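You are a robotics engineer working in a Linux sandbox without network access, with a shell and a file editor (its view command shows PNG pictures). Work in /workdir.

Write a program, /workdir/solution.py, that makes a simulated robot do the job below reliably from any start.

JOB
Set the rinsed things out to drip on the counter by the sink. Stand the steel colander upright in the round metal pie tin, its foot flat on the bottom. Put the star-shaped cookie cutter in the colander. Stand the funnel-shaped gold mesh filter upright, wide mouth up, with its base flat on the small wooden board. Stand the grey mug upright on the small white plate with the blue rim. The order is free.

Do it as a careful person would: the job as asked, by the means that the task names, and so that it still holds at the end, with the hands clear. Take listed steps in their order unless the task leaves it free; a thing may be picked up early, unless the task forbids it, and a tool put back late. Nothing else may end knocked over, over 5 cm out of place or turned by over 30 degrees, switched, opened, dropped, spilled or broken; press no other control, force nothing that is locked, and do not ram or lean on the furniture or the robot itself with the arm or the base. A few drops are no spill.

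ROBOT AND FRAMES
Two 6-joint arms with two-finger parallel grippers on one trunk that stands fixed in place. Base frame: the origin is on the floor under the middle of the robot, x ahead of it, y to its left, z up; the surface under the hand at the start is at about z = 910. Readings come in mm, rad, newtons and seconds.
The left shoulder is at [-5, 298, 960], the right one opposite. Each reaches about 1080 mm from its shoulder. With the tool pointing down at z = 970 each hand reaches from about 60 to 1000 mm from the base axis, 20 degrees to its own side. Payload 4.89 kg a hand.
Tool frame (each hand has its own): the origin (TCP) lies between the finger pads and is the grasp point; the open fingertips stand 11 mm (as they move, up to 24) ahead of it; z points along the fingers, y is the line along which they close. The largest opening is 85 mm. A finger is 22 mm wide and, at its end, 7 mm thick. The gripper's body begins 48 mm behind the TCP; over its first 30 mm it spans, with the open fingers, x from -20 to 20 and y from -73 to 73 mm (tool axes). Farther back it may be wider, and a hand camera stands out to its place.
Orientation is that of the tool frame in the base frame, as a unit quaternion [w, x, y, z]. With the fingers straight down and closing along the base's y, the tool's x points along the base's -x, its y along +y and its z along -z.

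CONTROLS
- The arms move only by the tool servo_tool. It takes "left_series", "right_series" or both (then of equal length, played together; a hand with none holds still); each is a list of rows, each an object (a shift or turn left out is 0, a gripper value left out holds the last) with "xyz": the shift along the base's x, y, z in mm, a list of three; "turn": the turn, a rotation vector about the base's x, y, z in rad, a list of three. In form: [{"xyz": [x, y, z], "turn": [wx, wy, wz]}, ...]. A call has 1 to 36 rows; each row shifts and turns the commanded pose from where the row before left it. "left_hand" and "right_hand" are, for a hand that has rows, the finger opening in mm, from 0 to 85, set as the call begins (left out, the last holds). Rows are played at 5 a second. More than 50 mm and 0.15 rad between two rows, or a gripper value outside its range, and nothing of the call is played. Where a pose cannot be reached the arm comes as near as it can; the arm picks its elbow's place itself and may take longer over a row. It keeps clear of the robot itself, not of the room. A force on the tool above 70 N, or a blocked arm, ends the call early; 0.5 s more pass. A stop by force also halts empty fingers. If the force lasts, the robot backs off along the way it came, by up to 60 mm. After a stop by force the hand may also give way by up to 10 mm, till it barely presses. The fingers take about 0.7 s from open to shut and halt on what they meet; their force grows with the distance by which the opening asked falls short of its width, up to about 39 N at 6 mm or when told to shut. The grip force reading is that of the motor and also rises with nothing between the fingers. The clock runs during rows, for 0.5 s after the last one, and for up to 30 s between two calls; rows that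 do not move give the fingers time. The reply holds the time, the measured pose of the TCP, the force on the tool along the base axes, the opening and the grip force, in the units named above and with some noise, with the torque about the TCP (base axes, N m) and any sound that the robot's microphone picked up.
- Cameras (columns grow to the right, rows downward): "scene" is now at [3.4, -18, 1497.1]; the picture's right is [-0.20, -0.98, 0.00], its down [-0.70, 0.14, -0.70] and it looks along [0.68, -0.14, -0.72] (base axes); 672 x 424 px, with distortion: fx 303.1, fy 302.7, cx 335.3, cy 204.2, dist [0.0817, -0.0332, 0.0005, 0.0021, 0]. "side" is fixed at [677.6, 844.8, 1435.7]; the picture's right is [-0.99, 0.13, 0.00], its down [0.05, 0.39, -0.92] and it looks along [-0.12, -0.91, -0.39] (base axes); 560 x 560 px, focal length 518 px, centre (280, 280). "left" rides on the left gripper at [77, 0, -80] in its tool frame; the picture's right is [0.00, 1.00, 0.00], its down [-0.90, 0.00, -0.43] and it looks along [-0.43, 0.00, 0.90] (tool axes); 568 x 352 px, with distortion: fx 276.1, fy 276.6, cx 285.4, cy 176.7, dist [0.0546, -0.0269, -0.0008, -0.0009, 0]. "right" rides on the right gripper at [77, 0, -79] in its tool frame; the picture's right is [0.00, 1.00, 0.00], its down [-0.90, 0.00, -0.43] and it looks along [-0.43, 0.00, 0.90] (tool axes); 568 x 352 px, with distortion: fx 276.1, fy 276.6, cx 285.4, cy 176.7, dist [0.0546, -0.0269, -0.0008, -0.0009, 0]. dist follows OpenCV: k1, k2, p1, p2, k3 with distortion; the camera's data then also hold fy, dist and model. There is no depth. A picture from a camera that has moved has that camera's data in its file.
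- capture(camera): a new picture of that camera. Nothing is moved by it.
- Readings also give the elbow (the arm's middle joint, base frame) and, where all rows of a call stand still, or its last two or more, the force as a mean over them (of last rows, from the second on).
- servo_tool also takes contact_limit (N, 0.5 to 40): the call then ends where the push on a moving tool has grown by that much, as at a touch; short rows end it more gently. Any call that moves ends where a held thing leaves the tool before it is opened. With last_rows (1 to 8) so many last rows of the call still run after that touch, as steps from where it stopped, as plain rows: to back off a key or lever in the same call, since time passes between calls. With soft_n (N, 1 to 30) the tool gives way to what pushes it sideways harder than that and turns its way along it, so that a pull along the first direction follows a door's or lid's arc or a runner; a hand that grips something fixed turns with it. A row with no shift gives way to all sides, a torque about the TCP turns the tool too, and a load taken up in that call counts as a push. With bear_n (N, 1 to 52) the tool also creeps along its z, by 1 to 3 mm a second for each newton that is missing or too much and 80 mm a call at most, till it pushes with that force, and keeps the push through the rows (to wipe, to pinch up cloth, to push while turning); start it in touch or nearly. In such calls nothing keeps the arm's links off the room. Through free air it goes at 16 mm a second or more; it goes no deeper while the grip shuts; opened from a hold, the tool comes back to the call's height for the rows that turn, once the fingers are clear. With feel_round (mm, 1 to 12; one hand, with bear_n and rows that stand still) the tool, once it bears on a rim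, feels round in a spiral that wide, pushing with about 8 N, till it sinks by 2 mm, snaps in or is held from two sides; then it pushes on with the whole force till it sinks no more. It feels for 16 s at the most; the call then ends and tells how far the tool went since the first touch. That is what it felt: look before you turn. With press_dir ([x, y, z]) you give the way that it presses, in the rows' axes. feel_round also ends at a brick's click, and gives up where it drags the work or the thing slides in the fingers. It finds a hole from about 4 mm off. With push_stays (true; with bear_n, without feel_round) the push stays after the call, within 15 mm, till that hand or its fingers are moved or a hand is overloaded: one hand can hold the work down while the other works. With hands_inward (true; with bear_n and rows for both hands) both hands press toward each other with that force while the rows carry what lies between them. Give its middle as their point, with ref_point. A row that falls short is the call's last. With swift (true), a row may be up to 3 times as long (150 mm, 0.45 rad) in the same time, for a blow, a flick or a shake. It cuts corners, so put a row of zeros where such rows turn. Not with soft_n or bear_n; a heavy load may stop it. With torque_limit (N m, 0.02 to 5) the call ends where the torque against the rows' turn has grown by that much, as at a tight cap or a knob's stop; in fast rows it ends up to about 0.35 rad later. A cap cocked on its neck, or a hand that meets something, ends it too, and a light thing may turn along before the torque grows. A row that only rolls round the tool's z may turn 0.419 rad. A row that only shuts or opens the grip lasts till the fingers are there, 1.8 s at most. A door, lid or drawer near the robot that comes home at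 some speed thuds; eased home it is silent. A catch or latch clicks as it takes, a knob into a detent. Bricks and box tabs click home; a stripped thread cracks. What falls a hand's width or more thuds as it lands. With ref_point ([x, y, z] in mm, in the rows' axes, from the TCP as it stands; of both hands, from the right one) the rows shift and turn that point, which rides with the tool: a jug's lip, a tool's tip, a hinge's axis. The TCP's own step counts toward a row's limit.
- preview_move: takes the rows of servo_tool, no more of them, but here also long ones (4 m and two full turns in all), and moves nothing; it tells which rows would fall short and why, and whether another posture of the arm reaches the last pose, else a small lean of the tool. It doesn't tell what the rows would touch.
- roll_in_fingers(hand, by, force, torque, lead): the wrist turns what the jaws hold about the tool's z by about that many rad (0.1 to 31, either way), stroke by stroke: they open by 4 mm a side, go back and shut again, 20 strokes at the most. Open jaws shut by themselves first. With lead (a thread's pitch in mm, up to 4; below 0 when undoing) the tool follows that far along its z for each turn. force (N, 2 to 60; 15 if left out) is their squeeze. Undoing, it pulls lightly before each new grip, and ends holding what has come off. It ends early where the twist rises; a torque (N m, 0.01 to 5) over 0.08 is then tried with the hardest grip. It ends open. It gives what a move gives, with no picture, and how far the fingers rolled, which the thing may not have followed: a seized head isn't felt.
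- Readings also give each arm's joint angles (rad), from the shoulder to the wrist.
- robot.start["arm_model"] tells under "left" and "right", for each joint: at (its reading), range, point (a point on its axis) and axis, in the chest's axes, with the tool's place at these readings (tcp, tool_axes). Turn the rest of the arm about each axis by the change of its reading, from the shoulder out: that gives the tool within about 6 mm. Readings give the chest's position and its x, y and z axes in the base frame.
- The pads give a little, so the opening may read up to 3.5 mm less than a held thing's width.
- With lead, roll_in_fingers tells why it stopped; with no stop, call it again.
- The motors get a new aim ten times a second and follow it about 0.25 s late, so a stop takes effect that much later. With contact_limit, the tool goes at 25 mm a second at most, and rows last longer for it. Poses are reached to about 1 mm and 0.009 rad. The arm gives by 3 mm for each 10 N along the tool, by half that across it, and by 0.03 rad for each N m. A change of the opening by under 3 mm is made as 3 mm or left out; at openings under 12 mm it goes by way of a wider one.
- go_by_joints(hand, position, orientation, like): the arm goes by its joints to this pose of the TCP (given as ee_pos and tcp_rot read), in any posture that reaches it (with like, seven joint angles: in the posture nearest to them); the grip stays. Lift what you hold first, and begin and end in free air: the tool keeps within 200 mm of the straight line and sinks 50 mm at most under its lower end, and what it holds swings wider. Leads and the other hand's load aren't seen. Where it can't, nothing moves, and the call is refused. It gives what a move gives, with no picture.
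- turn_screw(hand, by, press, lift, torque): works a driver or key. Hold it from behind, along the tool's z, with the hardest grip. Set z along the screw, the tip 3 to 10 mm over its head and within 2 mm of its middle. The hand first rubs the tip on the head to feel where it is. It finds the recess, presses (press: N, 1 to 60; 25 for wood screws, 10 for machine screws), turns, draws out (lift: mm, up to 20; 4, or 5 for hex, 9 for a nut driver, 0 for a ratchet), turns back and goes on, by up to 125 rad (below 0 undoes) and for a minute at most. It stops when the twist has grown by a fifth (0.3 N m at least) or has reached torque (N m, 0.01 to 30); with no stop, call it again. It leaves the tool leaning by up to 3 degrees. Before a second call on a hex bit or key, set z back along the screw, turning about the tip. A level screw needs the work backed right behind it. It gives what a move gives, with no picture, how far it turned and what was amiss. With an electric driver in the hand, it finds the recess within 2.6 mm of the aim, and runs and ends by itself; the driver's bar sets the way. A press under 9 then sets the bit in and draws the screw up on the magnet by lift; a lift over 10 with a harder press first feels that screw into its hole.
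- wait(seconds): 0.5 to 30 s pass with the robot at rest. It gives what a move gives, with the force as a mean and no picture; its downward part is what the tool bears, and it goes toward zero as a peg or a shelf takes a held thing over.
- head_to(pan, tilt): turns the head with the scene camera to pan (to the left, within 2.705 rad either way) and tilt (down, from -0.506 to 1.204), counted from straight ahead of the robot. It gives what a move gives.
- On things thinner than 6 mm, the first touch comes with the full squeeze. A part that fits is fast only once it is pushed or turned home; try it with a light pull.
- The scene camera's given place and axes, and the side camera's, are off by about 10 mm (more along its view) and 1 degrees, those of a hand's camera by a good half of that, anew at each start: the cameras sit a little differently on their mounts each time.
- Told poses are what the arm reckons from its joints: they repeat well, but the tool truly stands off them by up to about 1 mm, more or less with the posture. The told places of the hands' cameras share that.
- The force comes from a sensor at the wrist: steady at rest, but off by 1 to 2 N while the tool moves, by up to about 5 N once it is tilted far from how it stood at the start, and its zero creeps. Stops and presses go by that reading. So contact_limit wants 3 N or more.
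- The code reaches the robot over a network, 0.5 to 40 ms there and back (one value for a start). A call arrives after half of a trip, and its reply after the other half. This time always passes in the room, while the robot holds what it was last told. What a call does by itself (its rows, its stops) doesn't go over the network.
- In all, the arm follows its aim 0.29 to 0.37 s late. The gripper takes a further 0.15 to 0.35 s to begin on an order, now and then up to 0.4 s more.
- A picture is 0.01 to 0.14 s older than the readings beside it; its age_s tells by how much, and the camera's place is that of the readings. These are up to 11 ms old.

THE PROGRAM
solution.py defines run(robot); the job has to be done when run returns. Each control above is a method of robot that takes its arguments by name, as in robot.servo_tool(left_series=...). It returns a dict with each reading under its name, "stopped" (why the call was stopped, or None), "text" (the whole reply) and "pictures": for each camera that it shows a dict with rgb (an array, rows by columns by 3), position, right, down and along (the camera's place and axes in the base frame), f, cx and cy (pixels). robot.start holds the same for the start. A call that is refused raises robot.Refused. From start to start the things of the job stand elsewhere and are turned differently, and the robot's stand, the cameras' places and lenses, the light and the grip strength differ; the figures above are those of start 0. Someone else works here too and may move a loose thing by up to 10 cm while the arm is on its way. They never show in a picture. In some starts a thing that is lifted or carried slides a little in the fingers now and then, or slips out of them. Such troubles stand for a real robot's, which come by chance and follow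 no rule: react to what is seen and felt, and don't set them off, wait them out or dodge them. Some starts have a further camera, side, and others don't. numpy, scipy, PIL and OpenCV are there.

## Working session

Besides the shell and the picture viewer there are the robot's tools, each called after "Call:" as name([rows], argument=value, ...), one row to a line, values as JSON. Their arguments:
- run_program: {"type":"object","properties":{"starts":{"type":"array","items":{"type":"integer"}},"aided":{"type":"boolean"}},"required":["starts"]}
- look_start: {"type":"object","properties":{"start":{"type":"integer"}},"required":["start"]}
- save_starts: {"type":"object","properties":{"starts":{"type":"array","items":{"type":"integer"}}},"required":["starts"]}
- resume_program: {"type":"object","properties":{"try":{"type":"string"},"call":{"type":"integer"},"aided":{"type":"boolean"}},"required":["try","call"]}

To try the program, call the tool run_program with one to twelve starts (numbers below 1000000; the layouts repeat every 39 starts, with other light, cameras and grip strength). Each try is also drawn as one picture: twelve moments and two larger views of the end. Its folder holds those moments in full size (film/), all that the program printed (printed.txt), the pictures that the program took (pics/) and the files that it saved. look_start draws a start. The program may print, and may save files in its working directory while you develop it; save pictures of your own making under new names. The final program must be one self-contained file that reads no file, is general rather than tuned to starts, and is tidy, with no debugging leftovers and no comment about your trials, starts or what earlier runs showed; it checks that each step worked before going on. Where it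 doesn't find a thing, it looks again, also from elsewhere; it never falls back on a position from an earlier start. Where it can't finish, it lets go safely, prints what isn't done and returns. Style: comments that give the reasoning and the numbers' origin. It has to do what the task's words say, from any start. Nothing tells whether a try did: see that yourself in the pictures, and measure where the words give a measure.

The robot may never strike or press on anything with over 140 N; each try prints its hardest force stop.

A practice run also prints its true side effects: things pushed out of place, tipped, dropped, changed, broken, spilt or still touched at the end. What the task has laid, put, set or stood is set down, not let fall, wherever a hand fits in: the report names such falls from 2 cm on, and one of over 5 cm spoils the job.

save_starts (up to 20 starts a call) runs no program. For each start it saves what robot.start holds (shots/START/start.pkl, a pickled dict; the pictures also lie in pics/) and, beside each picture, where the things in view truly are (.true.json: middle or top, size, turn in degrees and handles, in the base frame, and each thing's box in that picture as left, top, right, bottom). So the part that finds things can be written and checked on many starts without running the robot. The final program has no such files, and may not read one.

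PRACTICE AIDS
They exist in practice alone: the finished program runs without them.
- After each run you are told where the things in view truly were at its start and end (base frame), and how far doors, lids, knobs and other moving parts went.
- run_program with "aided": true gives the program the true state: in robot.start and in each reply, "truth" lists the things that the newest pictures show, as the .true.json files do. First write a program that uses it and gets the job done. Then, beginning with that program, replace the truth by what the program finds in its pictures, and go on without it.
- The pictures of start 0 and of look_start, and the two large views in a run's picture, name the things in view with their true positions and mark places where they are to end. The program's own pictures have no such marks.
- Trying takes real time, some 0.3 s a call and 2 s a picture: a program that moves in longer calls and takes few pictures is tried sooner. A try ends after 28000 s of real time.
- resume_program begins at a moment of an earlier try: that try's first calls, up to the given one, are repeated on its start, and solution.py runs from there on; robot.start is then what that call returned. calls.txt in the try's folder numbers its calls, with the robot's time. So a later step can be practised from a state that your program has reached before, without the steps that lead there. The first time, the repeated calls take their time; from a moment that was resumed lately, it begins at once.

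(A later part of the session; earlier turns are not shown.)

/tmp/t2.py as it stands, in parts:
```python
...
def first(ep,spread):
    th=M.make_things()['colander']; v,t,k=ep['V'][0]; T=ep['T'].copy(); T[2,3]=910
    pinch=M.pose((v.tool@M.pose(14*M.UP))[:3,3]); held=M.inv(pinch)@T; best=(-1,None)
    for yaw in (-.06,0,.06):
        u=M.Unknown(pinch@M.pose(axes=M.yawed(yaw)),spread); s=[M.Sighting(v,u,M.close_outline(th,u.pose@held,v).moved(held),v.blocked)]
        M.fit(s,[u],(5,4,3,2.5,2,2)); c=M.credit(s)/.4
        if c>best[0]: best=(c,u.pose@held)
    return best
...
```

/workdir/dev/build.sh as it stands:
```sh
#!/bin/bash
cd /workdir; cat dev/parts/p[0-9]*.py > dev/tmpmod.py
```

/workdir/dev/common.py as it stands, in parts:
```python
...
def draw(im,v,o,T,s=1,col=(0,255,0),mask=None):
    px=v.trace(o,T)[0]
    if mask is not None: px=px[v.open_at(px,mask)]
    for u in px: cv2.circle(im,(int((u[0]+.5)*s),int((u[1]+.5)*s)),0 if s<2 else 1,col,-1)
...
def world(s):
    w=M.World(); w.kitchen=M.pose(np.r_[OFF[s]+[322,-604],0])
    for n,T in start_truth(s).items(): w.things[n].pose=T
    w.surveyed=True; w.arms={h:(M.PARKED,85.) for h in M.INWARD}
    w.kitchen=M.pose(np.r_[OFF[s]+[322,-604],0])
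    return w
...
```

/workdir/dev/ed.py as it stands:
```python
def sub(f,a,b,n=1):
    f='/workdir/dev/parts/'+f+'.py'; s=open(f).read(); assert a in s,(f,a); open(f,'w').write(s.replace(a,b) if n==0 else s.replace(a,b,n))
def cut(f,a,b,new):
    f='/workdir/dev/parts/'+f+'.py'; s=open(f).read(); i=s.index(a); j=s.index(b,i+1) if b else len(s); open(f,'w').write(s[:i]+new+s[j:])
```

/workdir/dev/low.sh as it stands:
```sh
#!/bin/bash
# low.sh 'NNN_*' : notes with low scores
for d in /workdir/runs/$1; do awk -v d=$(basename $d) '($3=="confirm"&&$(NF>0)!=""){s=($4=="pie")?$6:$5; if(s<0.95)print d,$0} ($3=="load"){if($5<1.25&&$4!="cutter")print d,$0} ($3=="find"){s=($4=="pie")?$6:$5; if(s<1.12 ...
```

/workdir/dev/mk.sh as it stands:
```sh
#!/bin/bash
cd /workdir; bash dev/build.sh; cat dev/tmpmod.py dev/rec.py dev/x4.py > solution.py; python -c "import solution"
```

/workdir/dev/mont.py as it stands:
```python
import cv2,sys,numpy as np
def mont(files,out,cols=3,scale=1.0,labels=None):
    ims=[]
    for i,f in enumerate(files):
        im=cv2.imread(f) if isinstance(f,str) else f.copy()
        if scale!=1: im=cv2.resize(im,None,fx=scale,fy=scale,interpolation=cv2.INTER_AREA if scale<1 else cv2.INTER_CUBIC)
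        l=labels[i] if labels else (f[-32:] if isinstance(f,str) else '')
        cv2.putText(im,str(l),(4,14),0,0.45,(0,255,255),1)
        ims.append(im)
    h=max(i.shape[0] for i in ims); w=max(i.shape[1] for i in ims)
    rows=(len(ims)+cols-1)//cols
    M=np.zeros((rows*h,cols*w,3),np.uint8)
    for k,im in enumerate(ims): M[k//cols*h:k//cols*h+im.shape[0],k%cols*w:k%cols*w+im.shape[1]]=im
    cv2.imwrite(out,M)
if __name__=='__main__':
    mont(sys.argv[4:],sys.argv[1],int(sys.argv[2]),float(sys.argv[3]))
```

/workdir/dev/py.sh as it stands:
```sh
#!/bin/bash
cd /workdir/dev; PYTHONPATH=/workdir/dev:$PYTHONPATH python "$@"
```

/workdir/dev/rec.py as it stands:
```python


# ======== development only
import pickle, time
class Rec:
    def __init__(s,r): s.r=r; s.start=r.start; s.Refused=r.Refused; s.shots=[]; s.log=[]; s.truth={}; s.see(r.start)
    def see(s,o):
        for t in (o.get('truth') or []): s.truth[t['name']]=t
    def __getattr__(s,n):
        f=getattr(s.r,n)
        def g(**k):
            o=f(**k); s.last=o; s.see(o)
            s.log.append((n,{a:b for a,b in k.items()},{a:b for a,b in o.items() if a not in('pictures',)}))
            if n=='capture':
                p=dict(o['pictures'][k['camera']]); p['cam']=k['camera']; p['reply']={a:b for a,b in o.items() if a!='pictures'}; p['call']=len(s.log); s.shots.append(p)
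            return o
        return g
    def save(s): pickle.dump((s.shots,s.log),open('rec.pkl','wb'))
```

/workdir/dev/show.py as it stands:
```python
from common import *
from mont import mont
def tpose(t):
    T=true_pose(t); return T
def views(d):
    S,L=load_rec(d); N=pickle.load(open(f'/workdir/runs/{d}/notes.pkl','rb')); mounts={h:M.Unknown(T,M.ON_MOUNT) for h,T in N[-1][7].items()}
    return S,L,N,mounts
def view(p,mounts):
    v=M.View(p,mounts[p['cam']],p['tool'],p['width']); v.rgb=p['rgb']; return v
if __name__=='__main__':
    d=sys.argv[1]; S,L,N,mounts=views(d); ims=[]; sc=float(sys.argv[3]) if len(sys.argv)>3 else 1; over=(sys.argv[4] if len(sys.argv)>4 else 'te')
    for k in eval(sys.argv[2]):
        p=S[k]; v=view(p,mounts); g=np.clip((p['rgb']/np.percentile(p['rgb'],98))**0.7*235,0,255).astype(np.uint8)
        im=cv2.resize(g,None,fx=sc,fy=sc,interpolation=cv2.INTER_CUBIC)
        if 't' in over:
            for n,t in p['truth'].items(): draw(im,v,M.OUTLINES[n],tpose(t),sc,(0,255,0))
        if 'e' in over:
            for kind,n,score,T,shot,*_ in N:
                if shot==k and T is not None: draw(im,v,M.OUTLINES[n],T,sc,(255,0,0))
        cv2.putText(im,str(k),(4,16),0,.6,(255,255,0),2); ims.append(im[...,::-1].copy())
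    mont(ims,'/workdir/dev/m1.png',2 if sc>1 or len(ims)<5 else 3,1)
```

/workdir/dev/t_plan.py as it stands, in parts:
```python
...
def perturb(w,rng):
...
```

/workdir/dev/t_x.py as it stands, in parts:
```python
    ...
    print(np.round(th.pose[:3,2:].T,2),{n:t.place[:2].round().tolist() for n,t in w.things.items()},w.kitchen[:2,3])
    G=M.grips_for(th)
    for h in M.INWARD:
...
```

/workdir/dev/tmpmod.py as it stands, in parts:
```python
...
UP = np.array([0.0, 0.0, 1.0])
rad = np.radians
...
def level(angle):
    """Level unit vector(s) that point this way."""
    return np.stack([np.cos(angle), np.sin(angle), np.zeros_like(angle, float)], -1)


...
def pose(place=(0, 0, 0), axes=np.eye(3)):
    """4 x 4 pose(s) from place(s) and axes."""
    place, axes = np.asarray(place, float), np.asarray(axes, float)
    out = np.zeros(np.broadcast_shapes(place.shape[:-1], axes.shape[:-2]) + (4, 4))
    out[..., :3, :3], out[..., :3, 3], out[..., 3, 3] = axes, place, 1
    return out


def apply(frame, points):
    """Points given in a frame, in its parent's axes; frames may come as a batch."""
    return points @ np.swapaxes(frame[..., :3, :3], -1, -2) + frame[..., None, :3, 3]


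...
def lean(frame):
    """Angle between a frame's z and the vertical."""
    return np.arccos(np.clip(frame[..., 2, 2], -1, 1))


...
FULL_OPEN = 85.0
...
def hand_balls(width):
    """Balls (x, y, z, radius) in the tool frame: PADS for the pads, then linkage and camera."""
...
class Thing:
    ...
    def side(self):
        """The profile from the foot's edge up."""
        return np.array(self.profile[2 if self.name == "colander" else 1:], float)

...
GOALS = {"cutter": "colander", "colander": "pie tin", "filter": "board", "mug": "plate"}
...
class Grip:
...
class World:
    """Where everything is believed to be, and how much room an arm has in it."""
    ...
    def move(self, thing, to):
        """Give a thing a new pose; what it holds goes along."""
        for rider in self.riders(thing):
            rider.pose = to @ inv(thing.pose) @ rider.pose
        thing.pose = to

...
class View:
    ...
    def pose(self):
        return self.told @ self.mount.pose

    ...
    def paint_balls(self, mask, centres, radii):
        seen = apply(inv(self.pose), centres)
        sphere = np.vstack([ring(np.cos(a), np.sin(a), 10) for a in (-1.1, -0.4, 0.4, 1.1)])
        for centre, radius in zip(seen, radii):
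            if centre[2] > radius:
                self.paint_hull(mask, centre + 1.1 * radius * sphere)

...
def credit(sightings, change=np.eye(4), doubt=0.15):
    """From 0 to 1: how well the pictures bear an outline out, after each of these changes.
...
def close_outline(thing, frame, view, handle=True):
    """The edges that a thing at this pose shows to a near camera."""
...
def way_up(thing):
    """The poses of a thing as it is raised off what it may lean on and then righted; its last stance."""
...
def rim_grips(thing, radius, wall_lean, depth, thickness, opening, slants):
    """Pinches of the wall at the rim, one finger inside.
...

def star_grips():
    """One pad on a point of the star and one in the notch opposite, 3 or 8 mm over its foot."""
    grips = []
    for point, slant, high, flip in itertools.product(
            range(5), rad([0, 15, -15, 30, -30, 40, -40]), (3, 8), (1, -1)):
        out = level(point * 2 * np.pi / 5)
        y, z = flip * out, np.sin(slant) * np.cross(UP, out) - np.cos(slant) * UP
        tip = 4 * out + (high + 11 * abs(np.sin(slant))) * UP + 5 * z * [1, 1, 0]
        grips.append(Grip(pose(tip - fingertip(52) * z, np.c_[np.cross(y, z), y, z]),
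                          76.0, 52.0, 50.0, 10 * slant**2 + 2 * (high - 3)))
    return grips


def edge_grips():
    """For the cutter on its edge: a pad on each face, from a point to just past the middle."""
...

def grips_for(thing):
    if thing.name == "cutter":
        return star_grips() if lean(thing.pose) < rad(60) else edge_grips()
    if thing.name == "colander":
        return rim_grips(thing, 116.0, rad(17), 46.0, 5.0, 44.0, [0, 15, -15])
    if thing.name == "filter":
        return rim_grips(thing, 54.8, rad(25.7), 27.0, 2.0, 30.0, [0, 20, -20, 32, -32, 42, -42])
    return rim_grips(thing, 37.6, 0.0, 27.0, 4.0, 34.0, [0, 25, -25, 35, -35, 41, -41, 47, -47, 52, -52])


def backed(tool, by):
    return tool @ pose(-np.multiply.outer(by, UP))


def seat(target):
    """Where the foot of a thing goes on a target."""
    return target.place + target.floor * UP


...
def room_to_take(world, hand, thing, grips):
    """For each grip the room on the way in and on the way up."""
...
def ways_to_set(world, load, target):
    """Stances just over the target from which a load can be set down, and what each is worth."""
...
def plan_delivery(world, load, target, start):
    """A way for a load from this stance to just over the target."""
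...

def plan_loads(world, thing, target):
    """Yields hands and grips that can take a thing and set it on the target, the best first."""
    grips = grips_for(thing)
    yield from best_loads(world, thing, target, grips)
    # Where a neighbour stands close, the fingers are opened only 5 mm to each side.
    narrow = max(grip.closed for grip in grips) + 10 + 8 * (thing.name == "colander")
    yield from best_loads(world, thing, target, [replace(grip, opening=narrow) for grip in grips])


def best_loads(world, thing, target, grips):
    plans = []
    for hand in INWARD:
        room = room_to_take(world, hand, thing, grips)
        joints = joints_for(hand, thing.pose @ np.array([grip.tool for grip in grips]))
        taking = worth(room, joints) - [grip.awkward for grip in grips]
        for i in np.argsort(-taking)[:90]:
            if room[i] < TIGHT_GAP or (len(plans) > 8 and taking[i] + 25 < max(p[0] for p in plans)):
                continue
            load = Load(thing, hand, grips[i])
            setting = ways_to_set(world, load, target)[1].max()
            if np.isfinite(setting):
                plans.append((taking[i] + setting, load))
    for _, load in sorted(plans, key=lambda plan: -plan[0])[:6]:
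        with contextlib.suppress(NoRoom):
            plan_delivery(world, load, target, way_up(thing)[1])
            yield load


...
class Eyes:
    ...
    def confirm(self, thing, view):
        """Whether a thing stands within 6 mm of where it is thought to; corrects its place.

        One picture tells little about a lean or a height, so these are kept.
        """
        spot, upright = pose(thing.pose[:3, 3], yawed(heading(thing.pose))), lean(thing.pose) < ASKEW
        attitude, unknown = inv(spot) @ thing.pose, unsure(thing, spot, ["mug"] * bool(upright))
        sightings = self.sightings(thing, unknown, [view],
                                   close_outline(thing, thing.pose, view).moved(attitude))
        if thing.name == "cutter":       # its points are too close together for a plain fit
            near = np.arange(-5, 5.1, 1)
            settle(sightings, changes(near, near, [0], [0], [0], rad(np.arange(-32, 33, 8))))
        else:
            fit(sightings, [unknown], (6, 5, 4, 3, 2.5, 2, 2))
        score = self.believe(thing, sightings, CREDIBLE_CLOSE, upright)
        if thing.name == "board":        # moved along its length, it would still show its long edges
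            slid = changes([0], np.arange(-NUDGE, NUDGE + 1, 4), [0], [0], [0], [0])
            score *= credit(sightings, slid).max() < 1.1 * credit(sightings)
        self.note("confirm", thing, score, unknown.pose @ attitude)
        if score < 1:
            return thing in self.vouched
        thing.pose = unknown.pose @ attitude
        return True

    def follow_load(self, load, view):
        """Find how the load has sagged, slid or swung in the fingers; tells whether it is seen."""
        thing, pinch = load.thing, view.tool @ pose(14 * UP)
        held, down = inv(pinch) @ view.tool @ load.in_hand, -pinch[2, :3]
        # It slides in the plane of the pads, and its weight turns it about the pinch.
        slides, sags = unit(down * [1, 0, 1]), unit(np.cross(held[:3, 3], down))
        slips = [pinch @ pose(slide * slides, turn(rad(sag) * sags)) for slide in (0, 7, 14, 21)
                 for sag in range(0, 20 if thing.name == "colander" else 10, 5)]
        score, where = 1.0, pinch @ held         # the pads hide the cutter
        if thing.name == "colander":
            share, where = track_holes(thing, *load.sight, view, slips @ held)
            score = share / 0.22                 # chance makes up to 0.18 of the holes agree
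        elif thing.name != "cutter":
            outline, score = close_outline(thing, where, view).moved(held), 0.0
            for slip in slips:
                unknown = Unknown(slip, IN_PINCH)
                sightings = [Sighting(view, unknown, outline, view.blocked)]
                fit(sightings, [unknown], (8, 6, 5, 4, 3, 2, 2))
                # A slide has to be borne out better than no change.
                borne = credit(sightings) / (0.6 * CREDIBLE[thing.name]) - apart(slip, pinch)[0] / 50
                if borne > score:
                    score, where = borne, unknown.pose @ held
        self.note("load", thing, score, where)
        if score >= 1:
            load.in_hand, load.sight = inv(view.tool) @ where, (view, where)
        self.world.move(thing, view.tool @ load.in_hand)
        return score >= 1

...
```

```bash
cd /workdir/dev; cp -r parts parts_v3; cat > /tmp/e.py <<'EOF'
from ed import *
sub('p5_plan','''def star_grips():''','''def body_grips(mug):
    """A pad on each flank of the mug, which is 80 mm wide.

    This holds it twice as deep as a pinch of its rim, and right over its weight.  With the TCP
    25 mm under the rim and 4 short of the axis, the palm stays 4 mm clear at any slant.
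    """
    grips, hand = [], hand_balls(FULL_OPEN)
    for angle, slant, flip in itertools.product(
            rad(np.arange(0, 360, 10)), rad([28, 35, 42, 50, 60, 72]), (1, -1)):
        out = level(angle)
        y, z = flip * np.cross(UP, out), -np.sin(slant) * out - np.cos(slant) * UP
        tool = pose(4 * out + (mug.height - 25) * UP, np.c_[np.cross(y, z), y, z])
        if (cdist(mug.handles, apply(tool, hand[:, :3])) - hand[:, 3]).min() > mug.handle_radius + 2:
            grips.append(Grip(tool, FULL_OPEN, 78.0, 65.0, 10 * slant**2))
    return grips


def star_grips():''')
cut('p5_plan','def grips_for(thing):','def backed(','''def grips_for(thing):
    """Yields lists of grips with one opening each, the better kinds first."""
    if thing.name == "cutter":
        grips = star_grips() if lean(thing.pose) < rad(60) else edge_grips()
    elif thing.name == "colander":
        grips = rim_grips(thing, 116.0, rad(17), 46.0, 5.0, 44.0, [0, 15, -15])
    elif thing.name == "filter":
        grips = rim_grips(thing, 54.8, rad(25.7), 27.0, 2.0, 30.0, [0, 20, -20, 32, -32, 42, -42])
    else:
        yield body_grips(thing)
        grips = rim_grips(thing, 37.6, 0.0, 27.0, 4.0, 34.0, [0, 25, -25, 35, -35, 41, -41, 47, -47, 52, -52])
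    yield grips
    # Where a neighbour stands close, the fingers are opened only 5 mm to each side.
    narrow = max(grip.closed for grip in grips) + 10 + 8 * (thing.name == "colander")
    yield [replace(grip, opening=narrow) for grip in grips]


''')
cut('p5_plan','def plan_loads(','def best_loads(','''def plan_loads(world, thing, target):
    """Yields hands and grips that can take a thing and set it on the target, the best first."""
    for grips in grips_for(thing):
        yield from best_loads(world, thing, target, grips)


''')
sub('p7_eyes','''for slide in (0, 7, 14, 21)''','''for slide in range(0, 36, 7)''')
sub('p7_eyes','''< 1.1 * credit(sightings)''','''< 1.25 * credit(sightings)''')
EOF
./py.sh /tmp/e.py; bash build.sh; sed -i 's/G=M.grips_for(th)$/G=list(M.grips_for(th))[int(os.environ.get("FAM",0))]/' t_x.py; ./py.sh t_x.py 017_start49 133 mug | head -8 | cut -c1-220
cat > t_sl.py <<'EOF'
from common import *
from t_plan import perturb
for s in eval(sys.argv[1]):
    if s%39==3: continue
    w=world(s%39); out=[]
    if s>=39: out.append(str(perturb(w,np.random.default_rng(s))))
    for nm in ('cutter','colander','filter','mug'):
        th,tg=w.things[nm],w.things[M.GOALS[nm]]
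        if nm in('mug',):
            t0=time.time(); ld=next(M.plan_loads(w,th,tg),None); sl=lambda g: round(np.degrees(np.sqrt(g.awkward/10)))
            g=ld.grip; T=th.pose@g.tool; p=M.plan_delivery(w,ld,tg,M.way_up(th)[1])
            out.append(f'{ld.hand[0]} o{g.opening:.0f} s{sl(g)} az{np.degrees(np.arctan2(-g.tool[1,2],-g.tool[0,2])):.0f} cam{"up" if T[2,0]>0 else "dn"} ({round(float(M.room_to_take(w,ld.hand,th,[g])[0]))},{round(float(M.ways_to_set(w,ld,tg)[1].max()))}) z{",".join(str(int(z-910)) for z in p[:,2])} {time.time()-t0:.0f}s')
        w.move(th,M.pose(M.seat(tg),th.pose[:3,:3]))
    print(s,' '.join(out),end=' | ',flush=True)
EOF
timeout 500 ./py.sh t_sl.py "range(39)"
```

```text
[[  0.5   0.8   0.4]
 [838.8 117.9 944.9]] {'colander': [426.0, -458.0], 'pie tin': [427.0, -461.0], 'cutter': [426.0, -460.0], 'filter': [767.0, -341.0], 'board': [769.0, -339.0], 'mug': [839.0, 118.0], 'plate': [812.0, 34.0]} [ 320.8 -604.
left 33 -64.4 -29.5 63.0 F11:b83:-30 F13:b67:-16 F16:b44:0 | F11:b84:-64 F13:b70:-11 F9:b67:17 | up F1:b66:29 mug:b42:45 F11:b81:50 | set 24.2
left 31 -71.1 -57.9 63.0 F11:b82:-58 F13:b67:-19 F9:b66:-14 | F11:b83:-61 F9:b67:-16 F13:b70:-14 | up F1:b66:10 F2:b66:39 F11:b81:45 | set 19.4
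left 29 -71.4 -59.6 63.0 F11:b82:-60 F9:b66:-31 F13:b67:-10 | F9:b66:-56 F11:b83:-54 F13:b70:-6 | up F1:b66:-5 F2:b66:22 F9:b41:39 | set 6.7
left 51 -inf -54.8 7.0 F9:b66:-55 F0:b29:-10 mug:b27:11 | F9:b67:-49 F1:b66:-33 F2:b66:-10 | up plate:b53:50 mug:b30:55 F14:b53:58 | set -inf
left 50 -inf -54.8 7.0 F9:b66:-55 F0:b53:-18 mug:b45:11 | F9:b67:-49 F1:b66:-33 F0:b53:-13 | up mug:b36:55 F0:b47:63 F9:b21:68 | set -inf
left 28 -inf -59.6 63.0 F11:b82:-60 F0:b53:-50 F9:b66:-31 | F9:b66:-56 F11:b83:-54 F0:b53:-52 | up F1:b66:-5 F9:b52:-3 F2:b66:22 | set 6.7
0 l o85 s42 az-30 camdn (13,23) z32,38 0s | 1 l o85 s50 az120 camdn (16,23) z32,38,38 0s | 2 l o85 s50 az120 camdn (16,23) z32,38,38 0s | 4 l o85 s50 az120 camdn (16,23) z32,38 0s | 5 r o85 s50 az120 camdn (16,25) z32,38,38 0s | 6 l o85 s42 az0 camdn (16,25) z32,38 0s | 7 r o85 s35 az40 camdn (13,21) z32,38,38 0s | 8 l o85 s42 az-120 camdn (17,25) z32,38,38 0s | 9 l o85 s42 az20 camdn (16,25) z32,38 0s | 10 r o85 s50 az120 camdn (16,25) z32,38,38 0s | 11 r o85 s50 az120 camdn (16,25) z32,38,38 0s | 12 r o85 s50 az130 camdn (16,25) z32,38,38 0s | 13 r o85 s50 az130 camdn (16,24) z32,38,38 0s | 14 r o85 s42 az110 camdn (17,25) z32,38,38 0s | 15 l o85 s50 az120 camdn (16,24) z32,38 0s | 16 l o85 s42 az-40 camdn (10,24) z31,38,38 0s | 17 r o85 s50 az130 camdn (16,25) z32,38,38 0s | 18 l o85 s42 az170 camdn (17,23) z32,38 0s | 19 r o85 s42 az-30 camdn (13,23) z32,38 0s | 20 r o85 s50 az130 camdn (16,24) z32,38 0s | 21 r o85 s50 az140 camdn (16,25) z32,38,38 0s | 22 r o85 s50 az130 camdn (16,25) z32,38,38 0s | 23 r o85 s50 az130 camdn (16,25) z32,38,38 0s | 24 l o85 s35 az120 camdn (16,25) z32,32,38,38 1s | 25 l o85 s42 az40 camdn (11,22) z32,38 0s | 26 l o85 s42 az-40 camdn (9,23) z32,38,38 1s | 27 r o85 s50 az120 camdn (16,25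) z32,38 0s | 28 r o85 s50 az130 camdn (16,25) z32,38,38 0s | 29 r o85 s50 az120 camdn (16,23) z32,38,38 0s | 30 l o34 s47 az18 camdn (15,25) z32,38 0s | 31 l o85 s50 az120 camdn (16,23) z32,38,38 0s | 32 l o85 s50 az120 camdn (16,24) z32,38 0s | 33 l o85 s42 az-40 camdn (11,25) z32,38 0s | 34 r o85 s50 az140 camdn (16,24) z32,38 0s | 35 r o85 s50 az-10 camdn (10,25) z32,38 0s | 36 r o85 s50 az140 camdn (16,24) z32,38,38 0s | 37 l o85 s35 az-110 camdn (16,25) z32,32,38,38 1s | 38 l o85 s35 az-150 camdn (16,25) z32,35,38 2s | 
```

```bash
cd /workdir/dev; cat > /tmp/e.py <<'EOF'
from ed import *
sub('p5_plan','rad([28, 35, 42, 50, 60, 72])','rad([28, 35, 42, 50, 60, 70, 80, 90])')
sub('p5_plan','rad(np.arange(0, 360, 10)), rad([28','rad(np.arange(0, 360, 8)), rad([28')
sub('p5_plan','mug.handle_radius + 2:','mug.handle_radius + 5:')
EOF
./py.sh /tmp/e.py; bash build.sh; ./py.sh t_x.py 017_start49 133 mug | head -8 | tail -6| cut -c1-220
timeout 500 ./py.sh t_sl.py "range(39)" | sed 's/camdn//g; s/ z[0-9,]* 0s//g'
```

```text
left 49 -inf -8.1 24.0 F9:b69:-8 F0:b26:-3 mug:b24:13 | F1:b66:-34 F2:b66:-7 F9:b71:-5 | up plate:b53:5 F14:b53:18 mug:b31:41 | set -inf
left 48 -inf -8.1 24.0 F9:b69:-8 F0:b44:-3 mug:b42:13 | F9:b53:-50 F1:b66:-34 F2:b66:-7 | up mug:b37:41 F16:b62:61 F14:b58:69 | set -inf
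left 46 -inf -31.2 14.0 F9:b69:-31 F0:b53:-11 F1:b66:11 | F1:b66:-52 F9:b51:-47 F2:b66:-25 | up mug:b36:54 F0:b44:64 F9:b20:66 | set -inf
left 47 -inf -31.2 14.0 F9:b69:-31 F0:b26:-7 F1:b66:11 | F1:b66:-52 F9:b71:-30 F2:b66:-25 | up plate:b53:35 F14:b53:43 mug:b30:54 | set -inf
left 33 -71.1 -57.9 63.0 F11:b82:-58 F13:b67:-19 F9:b66:-14 | F11:b83:-61 F9:b67:-16 F13:b70:-14 | up F1:b66:10 F2:b66:39 F11:b81:45 | set 19.4
left 31 -71.4 -59.6 63.0 F11:b82:-60 F9:b66:-31 F13:b67:-10 | F9:b66:-56 F11:b83:-54 F13:b70:-6 | up F1:b66:-5 F2:b66:22 F9:b41:39 | set 6.7
0 l o85 s42 az-24  (10,23) | 1 l o85 s50 az128  (16,24) | 2 l o85 s50 az128  (16,24) | 4 r o85 s50 az136  (16,23) | 5 r o85 s50 az120  (16,25) | 6 l o85 s42 az0  (16,25) | 7 r o85 s35 az40  (13,21) | 8 l o85 s42 az-120  (17,25) | 9 l o85 s42 az16  (17,25) | 10 r o85 s50 az120  (16,25) | 11 r o85 s50 az120  (16,25) | 12 r o85 s50 az128  (16,25) | 13 r o85 s50 az144  (16,25) | 14 r o85 s42 az120  (17,25) | 15 l o85 s50 az120  (16,24) | 16 l o85 s42 az-24  (10,23) z31,38,38 1s | 17 r o85 s50 az120  (16,25) | 18 l o85 s42 az176  (17,23) | 19 r o85 s50 az8  (10,25) z32,38 1s | 20 r o85 s50 az136  (16,23) | 21 r o85 s50 az136  (16,25) | 22 r o85 s50 az128  (16,25) | 23 r o85 s50 az128  (16,25) | 24 l o85 s35 az120  (16,25) z32,32,38,38 1s | 25 l o85 s50 az8  (7,25) | 26 l o34 s41 az-54  (15,23) z32,44,45,38 4s | 27 r o85 s50 az128  (16,25) | 28 r o85 s50 az128  (16,25) | 29 r o85 s50 az120  (16,23) | 30 l o34 s47 az18  (15,25) | 31 l o85 s50 az120  (16,23) | 32 l o85 s50 az120  (16,24) z32,38 1s | 33 l o85 s42 az-24  (9,24) | 34 r o85 s50 az144  (16,25) z32,38 1s | 35 r o85 s50 az-8  (10,25) | 36 r o85 s50 az144  (16,24) z32,38,38 1s | 37 l o85 s35 az-120  (16,25) z32,32,38,38 1s | 38 l o85 s35 az-168  (16,25) z32,39,37,38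 2s | 
```

```bash
cd /workdir; bash dev/mk.sh
```

```text
(no output)
```

Call:
run_program(starts=[51,52,55,58,63,64], aided=true)

```text
start 51: the program ran to its end; ended at 215 s after 123 calls; force stops 0; side effects: none; picture: runs/018_start51/film.png
truly, at the start (base frame, mm): mesh filter cone middle [719.0, -152.0, 945.0], turned -8.0 degrees; small board middle [701.0, -446.0, 916.0], turned -89.0 degrees; colander middle [454.0, -87.0, 972.0], turned 176.0 degrees; pie tin middle [407.0, -359.0, 927.0], turned -6.0 degrees; star cookie cutter middle [511.0, -552.0, 920.0], turned -111.0 degrees; grey mug middle [844.0, 233.0, 969.0], turned 110.0 degrees; side plate middle [737.0, 44.0, 918.0], turned 11.0 degrees
truly, at the end (base frame, mm): mesh filter cone middle [702.0, -446.0, 957.0], turned -11.0 degrees; small board middle [701.0, -446.0, 916.0], turned -89.0 degrees; colander middle [407.0, -359.0, 976.0], turned 179.0 degrees; pie tin middle [407.0, -359.0, 927.0], turned -6.0 degrees; star cookie cutter middle [407.0, -361.0, 946.0], turned -105.0 degrees; grey mug middle [731.0, 61.0, 965.0], turned 110.0 degrees; side plate middle [737.0, 44.0, 918.0], turned 11.0 degrees; dishwasher dial middle [322.0, -385.0, 762.0], turned to -0.0 degrees (shut 0.0, open 210.0)
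truly, parts that move: dishwasher dial turns from 0 (shut) to 210 (open) degrees: -0 at the start, -0 to -0 on the way, -0 at the end; faucet spout turns from 0 (shut) to 95 (open) degrees: 0 at the start, 0 to 0 on the way, 0 at the end; cold tap turns from 0 (shut) to 80 (open) degrees: 0 at the start, 0 to 0 on the way, 0 at the end; hot tap turns from 0 (shut) to 80 (open) degrees: 0 at the start, 0 to 0 on the way, 0 at the end; sink light switch turns from -18 (shut) to 18 (open) degrees: -18 at the start, -18 to -18 on the way, -18 at the end; disposal switch turns from -18 (shut) to 18 (open) degrees: -18 at the start, -18 to -18 on the way, -18 at the end; dishwasher start button slides from 0 (shut) to 2 (open) mm: -0 at the start, -0 to -0 on the way, -0 at the end; microwave door turns from 0 (shut) to 100 (open) degrees: 0 at the start, 0 to 0 on the way, 0 at the end

start 52: the program ran to its end; ended at 237 s after 144 calls; force stops 0; side effects: none; picture: runs/018_start52/film.png
truly, at the start (base frame, mm): mesh filter cone middle [700.0, -220.0, 945.0], turned -90.0 degrees; small board middle [831.0, -525.0, 916.0], turned -177.0 degrees; colander middle [448.0, -42.0, 972.0], turned -94.0 degrees; pie tin middle [489.0, -477.0, 927.0], turned 177.0 degrees; star cookie cutter middle [676.0, -593.0, 920.0], turned -151.0 degrees; grey mug middle [844.0, 181.0, 969.0], turned 110.0 degrees; side plate middle [753.0, -28.0, 918.0], turned 24.0 degrees
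truly, at the end (base frame, mm): mesh filter cone middle [829.0, -526.0, 957.0], turned -55.0 degrees; small board middle [831.0, -525.0, 916.0], turned -177.0 degrees; colander middle [491.0, -479.0, 976.0], turned -88.0 degrees; pie tin middle [489.0, -477.0, 927.0], turned 177.0 degrees; star cookie cutter middle [490.0, -480.0, 946.0], turned -146.0 degrees; grey mug middle [747.0, -11.0, 965.0], turned 110.0 degrees; side plate middle [753.0, -28.0, 918.0], turned 24.0 degrees; dishwasher dial middle [322.0, -435.0, 762.0], turned to -0.0 degrees (shut 0.0, open 210.0)
truly, parts that move: dishwasher dial turns from 0 (shut) to 210 (open) degrees: -0 at the start, -0 to -0 on the way, -0 at the end; faucet spout turns from 0 (shut) to 95 (open) degrees: 0 at the start, 0 to 0 on the way, 0 at the end; cold tap turns from 0 (shut) to 80 (open) degrees: 0 at the start, 0 to 0 on the way, 0 at the end; hot tap turns from 0 (shut) to 80 (open) degrees: 0 at the start, 0 to 0 on the way, 0 at the end; sink light switch turns from -18 (shut) to 18 (open) degrees: -18 at the start, -18 to -18 on the way, -18 at the end; disposal switch turns from -18 (shut) to 18 (open) degrees: -18 at the start, -18 to -18 on the way, -18 at the end; dishwasher start button slides from 0 (shut) to 2 (open) mm: -0 at the start, -0 to -0 on the way, -0 at the end; microwave door turns from 0 (shut) to 100 (open) degrees: 0 at the start, 0 to 0 on the way, 0 at the end
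the cutter is not seen where it should be; looking again

start 55: the program ran to its end; ended at 1182 s after 768 calls; force stops 0; side effects: none; picture: runs/018_start55/film.png
truly, at the start (base frame, mm): mesh filter cone middle [777.0, -169.0, 945.0], turned 75.0 degrees; small board middle [759.0, -507.0, 916.0], turned 152.0 degrees; colander middle [425.0, -31.0, 972.0], turned -91.0 degrees; pie tin middle [490.0, -370.0, 927.0], turned -90.0 degrees; star cookie cutter middle [590.0, -533.0, 920.0], turned -90.0 degrees; grey mug middle [825.0, 263.0, 969.0], turned -90.0 degrees; side plate middle [752.0, 14.0, 918.0], turned -91.0 degrees
truly, at the end (base frame, mm): mesh filter cone middle [761.0, -506.0, 957.0], turned 95.0 degrees; small board middle [759.0, -507.0, 916.0], turned 152.0 degrees; colander middle [490.0, -372.0, 976.0], turned -89.0 degrees; pie tin middle [490.0, -370.0, 927.0], turned -90.0 degrees; star cookie cutter middle [493.0, -374.0, 946.0], turned -27.0 degrees; grey mug middle [755.0, -4.0, 965.0], turned -83.0 degrees; side plate middle [752.0, 14.0, 918.0], turned -91.0 degrees; dishwasher dial middle [322.0, -385.0, 762.0], turned to -0.0 degrees (shut 0.0, open 210.0)
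truly, parts that move: dishwasher dial turns from 0 (shut) to 210 (open) degrees: -0 at the start, -0 to -0 on the way, -0 at the end; faucet spout turns from 0 (shut) to 95 (open) degrees: 0 at the start, 0 to 0 on the way, 0 at the end; cold tap turns from 0 (shut) to 80 (open) degrees: 0 at the start, 0 to 0 on the way, 0 at the end; sink light switch turns from -18 (shut) to 18 (open) degrees: -18 at the start, -18 to -18 on the way, -18 at the end; disposal switch turns from -18 (shut) to 18 (open) degrees: -18 at the start, -18 to -18 on the way, -18 at the end; dishwasher start button slides from 0 (shut) to 2 (open) mm: -0 at the start, -0 to -0 on the way, -0 at the end; microwave door turns from 0 (shut) to 100 (open) degrees: 0 at the start, 0 to 0 on the way, 0 at the end; microwave turntable turns from 0 (shut) to 90 (open) degrees: 0 at the start, 0 to 0 on the way, 0 at the end
the mug is not seen where it should be; looking again
the mug does not come to stand on the plate; looking again
the mug does not come to stand on the plate; looking again
the mug does not come to stand on the plate; looking again
the mug does not come to stand on the plate; looking again
the mug does not come to stand on the plate; looking again
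the mug is not seen where it should be; looking again
the mug does not come to stand on the plate; looking again

start 58: the program ran to its end; ended at 264 s after 148 calls; force stops 0; side effects: none; picture: runs/018_start58/film.png
truly, at the start (base frame, mm): mesh filter cone middle [736.0, -141.0, 945.0], turned 2.0 degrees; small board middle [771.0, -404.0, 916.0], turned -154.0 degrees; colander middle [415.0, -11.0, 972.0], turned 110.0 degrees; pie tin middle [364.0, -352.0, 927.0], turned 65.0 degrees; star cookie cutter middle [505.0, -547.0, 920.0], turned -82.0 degrees; grey mug middle [793.0, 240.0, 969.0], turned -120.0 degrees; side plate middle [766.0, 12.0, 918.0], turned -1.0 degrees; glass cabinet right door middle [574.0, -421.0, 1677.0], turned to 0.0 degrees (shut 0.0, open 105.0)
truly, at the end (base frame, mm): mesh filter cone middle [772.0, -407.0, 957.0], turned 11.0 degrees; small board middle [771.0, -404.0, 916.0], turned -154.0 degrees; colander middle [365.0, -353.0, 976.0], turned 83.0 degrees; pie tin middle [364.0, -352.0, 927.0], turned 65.0 degrees; star cookie cutter middle [365.0, -355.0, 946.0], turned -111.0 degrees; grey mug middle [759.0, -3.0, 965.0], turned -120.0 degrees; side plate middle [766.0, 12.0, 918.0], turned -1.0 degrees; dishwasher dial middle [272.0, -385.0, 762.0], turned to -0.0 degrees (shut 0.0, open 210.0); microwave door middle [463.0, -754.0, 1051.0], turned to 0.0 degrees (shut 0.0, open 100.0)
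truly, parts that move: glass cabinet right door turns from 0 (shut) to 105 (open) degrees: 0 at the start, 0 to 0 on the way, 0 at the end; dishwasher dial turns from 0 (shut) to 210 (open) degrees: -0 at the start, -0 to -0 on the way, -0 at the end; microwave door turns from 0 (shut) to 100 (open) degrees: 0 at the start, 0 to 0 on the way, 0 at the end; faucet spout turns from 0 (shut) to 95 (open) degrees: 0 at the start, 0 to 0 on the way, 0 at the end; cold tap turns from 0 (shut) to 80 (open) degrees: 0 at the start, 0 to 0 on the way, 0 at the end; hot tap turns from 0 (shut) to 80 (open) degrees: 0 at the start, 0 to 0 on the way, 0 at the end; sink light switch turns from -18 (shut) to 18 (open) degrees: -18 at the start, -18 to -18 on the way, -18 at the end; disposal switch turns from -18 (shut) to 18 (open) degrees: -18 at the start, -18 to -18 on the way, -18 at the end
the mug is not seen where it should be; looking again

start 63: the program ran to its end; ended at 245 s after 142 calls; force stops 0; side effects: none; picture: runs/018_start63/film.png
truly, at the start (base frame, mm): mesh filter cone middle [721.0, -136.0, 945.0], turned 89.0 degrees; small board middle [761.0, -353.0, 916.0], turned 112.0 degrees; colander middle [477.0, -16.0, 972.0], turned -89.0 degrees; pie tin middle [418.0, -463.0, 927.0], turned -72.0 degrees; star cookie cutter middle [613.0, -541.0, 920.0], turned 60.0 degrees; grey mug middle [836.0, 289.0, 969.0], turned 81.0 degrees; side plate middle [731.0, 29.0, 918.0], turned -6.0 degrees; glass cabinet right door middle [624.0, -421.0, 1677.0], turned to 0.0 degrees (shut 0.0, open 105.0); microwave door middle [513.0, -754.0, 1051.0], turned to 0.0 degrees (shut 0.0, open 100.0)
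truly, at the end (base frame, mm): mesh filter cone middle [759.0, -353.0, 957.0], turned 94.0 degrees; small board middle [761.0, -353.0, 916.0], turned 112.0 degrees; colander middle [419.0, -462.0, 976.0], turned -87.0 degrees; pie tin middle [418.0, -463.0, 927.0], turned -72.0 degrees; star cookie cutter middle [421.0, -459.0, 946.0], turned 65.0 degrees; grey mug middle [733.0, 46.0, 965.0], turned 83.0 degrees; side plate middle [731.0, 29.0, 918.0], turned -6.0 degrees; dishwasher dial middle [322.0, -385.0, 762.0], turned to 0.0 degrees (shut 0.0, open 210.0)
truly, parts that move: glass cabinet right door turns from 0 (shut) to 105 (open) degrees: 0 at the start, 0 to 0 on the way, 0 at the end; microwave door turns from 0 (shut) to 100 (open) degrees: 0 at the start, 0 to 0 on the way, 0 at the end; dishwasher dial turns from 0 (shut) to 210 (open) degrees: 0 at the start, 0 to 0 on the way, 0 at the end; faucet spout turns from 0 (shut) to 95 (open) degrees: 0 at the start, 0 to 0 on the way, 0 at the end; cold tap turns from 0 (shut) to 80 (open) degrees: 0 at the start, 0 to 0 on the way, 0 at the end; hot tap turns from 0 (shut) to 80 (open) degrees: 0 at the start, 0 to 0 on the way, 0 at the end; sink light switch turns from -18 (shut) to 18 (open) degrees: -18 at the start, -18 to -18 on the way, -18 at the end; disposal switch turns from -18 (shut) to 18 (open) degrees: -18 at the start, -18 to -18 on the way, -18 at the end

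start 64: the program ran to its end; ended at 317 s after 178 calls; force stops 0; side effects: none; picture: runs/018_start64/film.png
truly, at the start (base frame, mm): mesh filter cone middle [723.0, -129.0, 945.0], turned 94.0 degrees; small board middle [778.0, -514.0, 916.0], turned 74.0 degrees; colander middle [456.0, 9.0, 972.0], turned -116.0 degrees; pie tin middle [407.0, -381.0, 927.0], turned 174.0 degrees; star cookie cutter middle [596.0, -515.0, 920.0], turned -9.0 degrees; grey mug middle [846.0, 272.0, 969.0], turned 165.0 degrees; side plate middle [828.0, 45.0, 918.0], turned 84.0 degrees
truly, at the end (base frame, mm): mesh filter cone middle [777.0, -514.0, 957.0], turned 90.0 degrees; small board middle [778.0, -514.0, 916.0], turned 74.0 degrees; colander middle [408.0, -380.0, 976.0], turned -113.0 degrees; pie tin middle [407.0, -381.0, 927.0], turned 174.0 degrees; star cookie cutter middle [410.0, -378.0, 946.0], turned 56.0 degrees; grey mug middle [820.0, 49.0, 965.0], turned 165.0 degrees; side plate middle [828.0, 45.0, 918.0], turned 84.0 degrees; dishwasher dial middle [322.0, -385.0, 762.0], turned to -0.0 degrees (shut 0.0, open 210.0)
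truly, parts that move: dishwasher dial turns from 0 (shut) to 210 (open) degrees: -0 at the start, -0 to -0 on the way, -0 at the end; faucet spout turns from 0 (shut) to 95 (open) degrees: 0 at the start, 0 to 0 on the way, 0 at the end; cold tap turns from 0 (shut) to 80 (open) degrees: 0 at the start, 0 to 0 on the way, 0 at the end; sink light switch turns from -18 (shut) to 18 (open) degrees: -18 at the start, -18 to -18 on the way, -18 at the end; disposal switch turns from -18 (shut) to 18 (open) degrees: -18 at the start, -18 to -18 on the way, -18 at the end; dishwasher start button slides from 0 (shut) to 2 (open) mm: -0 at the start, -0 to -0 on the way, -0 at the end; microwave door turns from 0 (shut) to 100 (open) degrees: 0 at the start, 0 to 0 on the way, 0 at the end; microwave turntable turns from 0 (shut) to 90 (open) degrees: 0 at the start, 0 to 0 on the way, 0 at the end
the mug is not seen where it should be; looking again
the mug has shifted in the fingers, and it is not plain how; looking again
```

```bash
cd /workdir/dev; bash low.sh '018_*' | awk '{c[$1]++; if(c[$1]<=6)print}'; grep -n "mug\|plate" ../runs/018_start55/trace.txt | sed -n 4,22p | cut -c1-170
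```

```text
018_start52 #21 p8 confirm cutter 0.84 yaw 65 err [3.4 1.0 -0.0] true yaw -151
018_start55 #106 p42 confirm mug 0.79 yaw -88 err [-0.6 0.7 -0.2] true yaw -90 tilt 2
018_start55 #120 p45 confirm mug 0.68 yaw -89 err [0.1 0.1 -0.2] true yaw -90 tilt 2
018_start55 #126 p48 load mug 1.20 yaw -91 lean 0.9 err [-1.2 -0.3 2.2] true yaw -91 tilt 8
018_start55 #128 p49 load mug 1.08 yaw -112 lean 1.3 err [-1.6 -0.9 3.3] true yaw -111 tilt 9
018_start55 #162 p63 load mug 1.21 yaw 134 lean 0.4 err [-0.1 4.2 4.3] true yaw 135 tilt 8
018_start55 #183 p73 load mug 1.24 yaw 171 lean 0.5 err [-3.0 2.6 4.3] true yaw 171 tilt 8
018_start58 #118 p45 confirm mug 0.88 yaw -119 err [0.2 -3.1 -0.8] true yaw -120
018_start58 #126 p49 load mug 1.24 yaw -118 lean 1.3 err [-1.1 -3.7 2.2] true yaw -120 tilt 2
018_start64 #97 p39 confirm mug 0.86 yaw 168 err [-1.2 2.2 0.5] true yaw 165
018_start64 #114 p44 load mug 1.17 yaw 169 lean 1.0 err [-2.5 1.2 3.9] true yaw 167
018_start64 #116 p45 load mug 1.13 yaw 169 lean 0.9 err [-3.4 2.0 5.2] true yaw 166 tilt 1
018_start64 #118 p46 load mug 1.23 yaw 169 lean 0.7 err [-3.5 1.6 6.0] true yaw 167 tilt 2
018_start64 #120 p47 load mug 0.88 yaw 169 lean 0.3 err [-3.6 1.3 5.0] true yaw 167 tilt 2
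018_start64 #121 p48 load mug 1.00 yaw 169 lean 0.4 err [-3.6 1.3 4.8] true yaw 167 tilt 2
21:#18 p7 handle mug 0.01 at [826.5, 281.5, 921.2] yaw -92 lean 0.0 err [0.9, -0.2, -0.3] true yaw -90 tilt 2
24:#21 p8 handle mug 0.02 at [826.5, 281.5, 921.2] yaw 78 lean 0.0 err [5.4, 36.8, -0.3] true yaw -90 tilt 2
26:#23 p9 handle mug 0.04 at [826.5, 281.5, 921.2] yaw -92 lean 0.0 err [0.9, -0.2, -0.3] true yaw -90 tilt 2
115:#104 p41 confirm mug 1.24 at [826.0, 282.2, 921.4] yaw -91 lean 0.0 err [0.8, 0.5, -0.1] true yaw -90 tilt 2
117:#106 p42 confirm mug 0.79 at [823.8, 282.4, 921.3] yaw -88 lean 0.0 err [-0.6, 0.7, -0.2] true yaw -90 tilt 2
124:#113 p43 find mug 1.42 at [826.7, 281.6, 921.1] yaw -0 lean 0.0 err [20.4, 18.6, -0.4] true yaw -90 tilt 2
125:#113 p43 handle mug 0.17 at [826.7, 281.6, 921.1] yaw -91 lean 0.0 err [1.5, -0.1, -0.4] true yaw -90 tilt 2
126:#113 p43 handle mug 0.17 at [826.7, 281.6, 921.1] yaw -91 lean 0.0 err [1.5, -0.1, -0.4] true yaw -90 tilt 2
131:#118 p44 confirm mug 1.02 at [826.2, 281.8, 921.2] yaw -91 lean 0.0 err [1.0, 0.1, -0.3] true yaw -90 tilt 2
133:#120 p45 confirm mug 0.68 at [824.9, 281.8, 921.3] yaw -89 lean 0.0 err [0.1, 0.1, -0.2] true yaw -90 tilt 2
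135:#122 p46 load mug 1.36 at [825.1, 285.0, 923.5] yaw -91 lean 3.5 err [-0.1, 0.4, 0.8] true yaw -90 tilt 2
137:#124 p47 load mug 1.38 at [826.1, 288.0, 949.5] yaw -89 lean 8.3 err [-0.8, -0.1, 1.9] true yaw -90 tilt 1
139:#126 p48 load mug 1.20 at [825.7, 284.0, 946.6] yaw -91 lean 0.9 err [-1.2, -0.3, 2.2] true yaw -91 tilt 8
141:#128 p49 load mug 1.08 at [835.7, 235.6, 948.4] yaw -112 lean 1.3 err [-1.6, -0.9, 3.3] true yaw -111 tilt 9
143:#130 p50 load mug 1.58 at [846.9, 190.6, 948.0] yaw -131 lean 0.5 err [-2.8, -0.6, 3.3] true yaw -130 tilt 7
145:#132 p51 load mug 1.47 at [858.6, 146.9, 947.6] yaw -150 lean 1.4 err [-1.9, 0.6, 3.8] true yaw -150 tilt 8
147:#134 p52 load mug 1.59 at [866.6, 97.1, 948.4] yaw -173 lean 1.9 err [-3.0, 2.0, 4.3] true yaw -172 tilt 8
149:#136 p53 load mug 1.35 at [829.9, 70.0, 948.3] yaw 170 lean 0.9 err [-2.2, 2.5, 3.5] true yaw 171 tilt 7
151:#138 p54 load mug 1.37 at [790.8, 43.4, 949.6] yaw 152 lean 1.1 err [-1.1, 3.4, 4.4] true yaw 153 tilt 9
```

```bash
cd /workdir/dev; cat > show2.py <<'EOF'
from show import *
ims=[]
for a in sys.argv[1:]:
    d,k=a.split(':'); k=int(k); S,L,N,mounts=views(d); p=S[k]; v=view(p,mounts); w=M.World()
    im=np.clip((p['rgb']/np.percentile(p['rgb'],98))**0.7*235,0,255).astype(np.uint8)
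    b=M.hand_balls(v.width); b=b[b[:,0]<40]; v.paint_balls(v.blocked,M.apply(v.tool,b[:,:3]),b[:,3]); v.blocked=cv2.dilate(v.blocked,np.ones((5,5)))
    for kind,n,score,T,shot,*_ in N:
        if shot==k and T is not None and kind in('load','confirm'): draw(im,v,M.close_outline(w.things[n],T,v),T,1,(255,0,0),v.blocked)
    cv2.putText(im,a[9:],(4,16),0,.6,(255,255,0),2); ims.append(im[...,::-1].copy())
mont(ims,'/workdir/dev/m1.png',2 if len(ims)<5 else 3,1)
EOF
rm m1.png; ./py.sh show2.py 018_start55:45 018_start55:47 018_start55:49 018_start58:45 018_start64:44 018_start64:47
```

```text
(no output)
```

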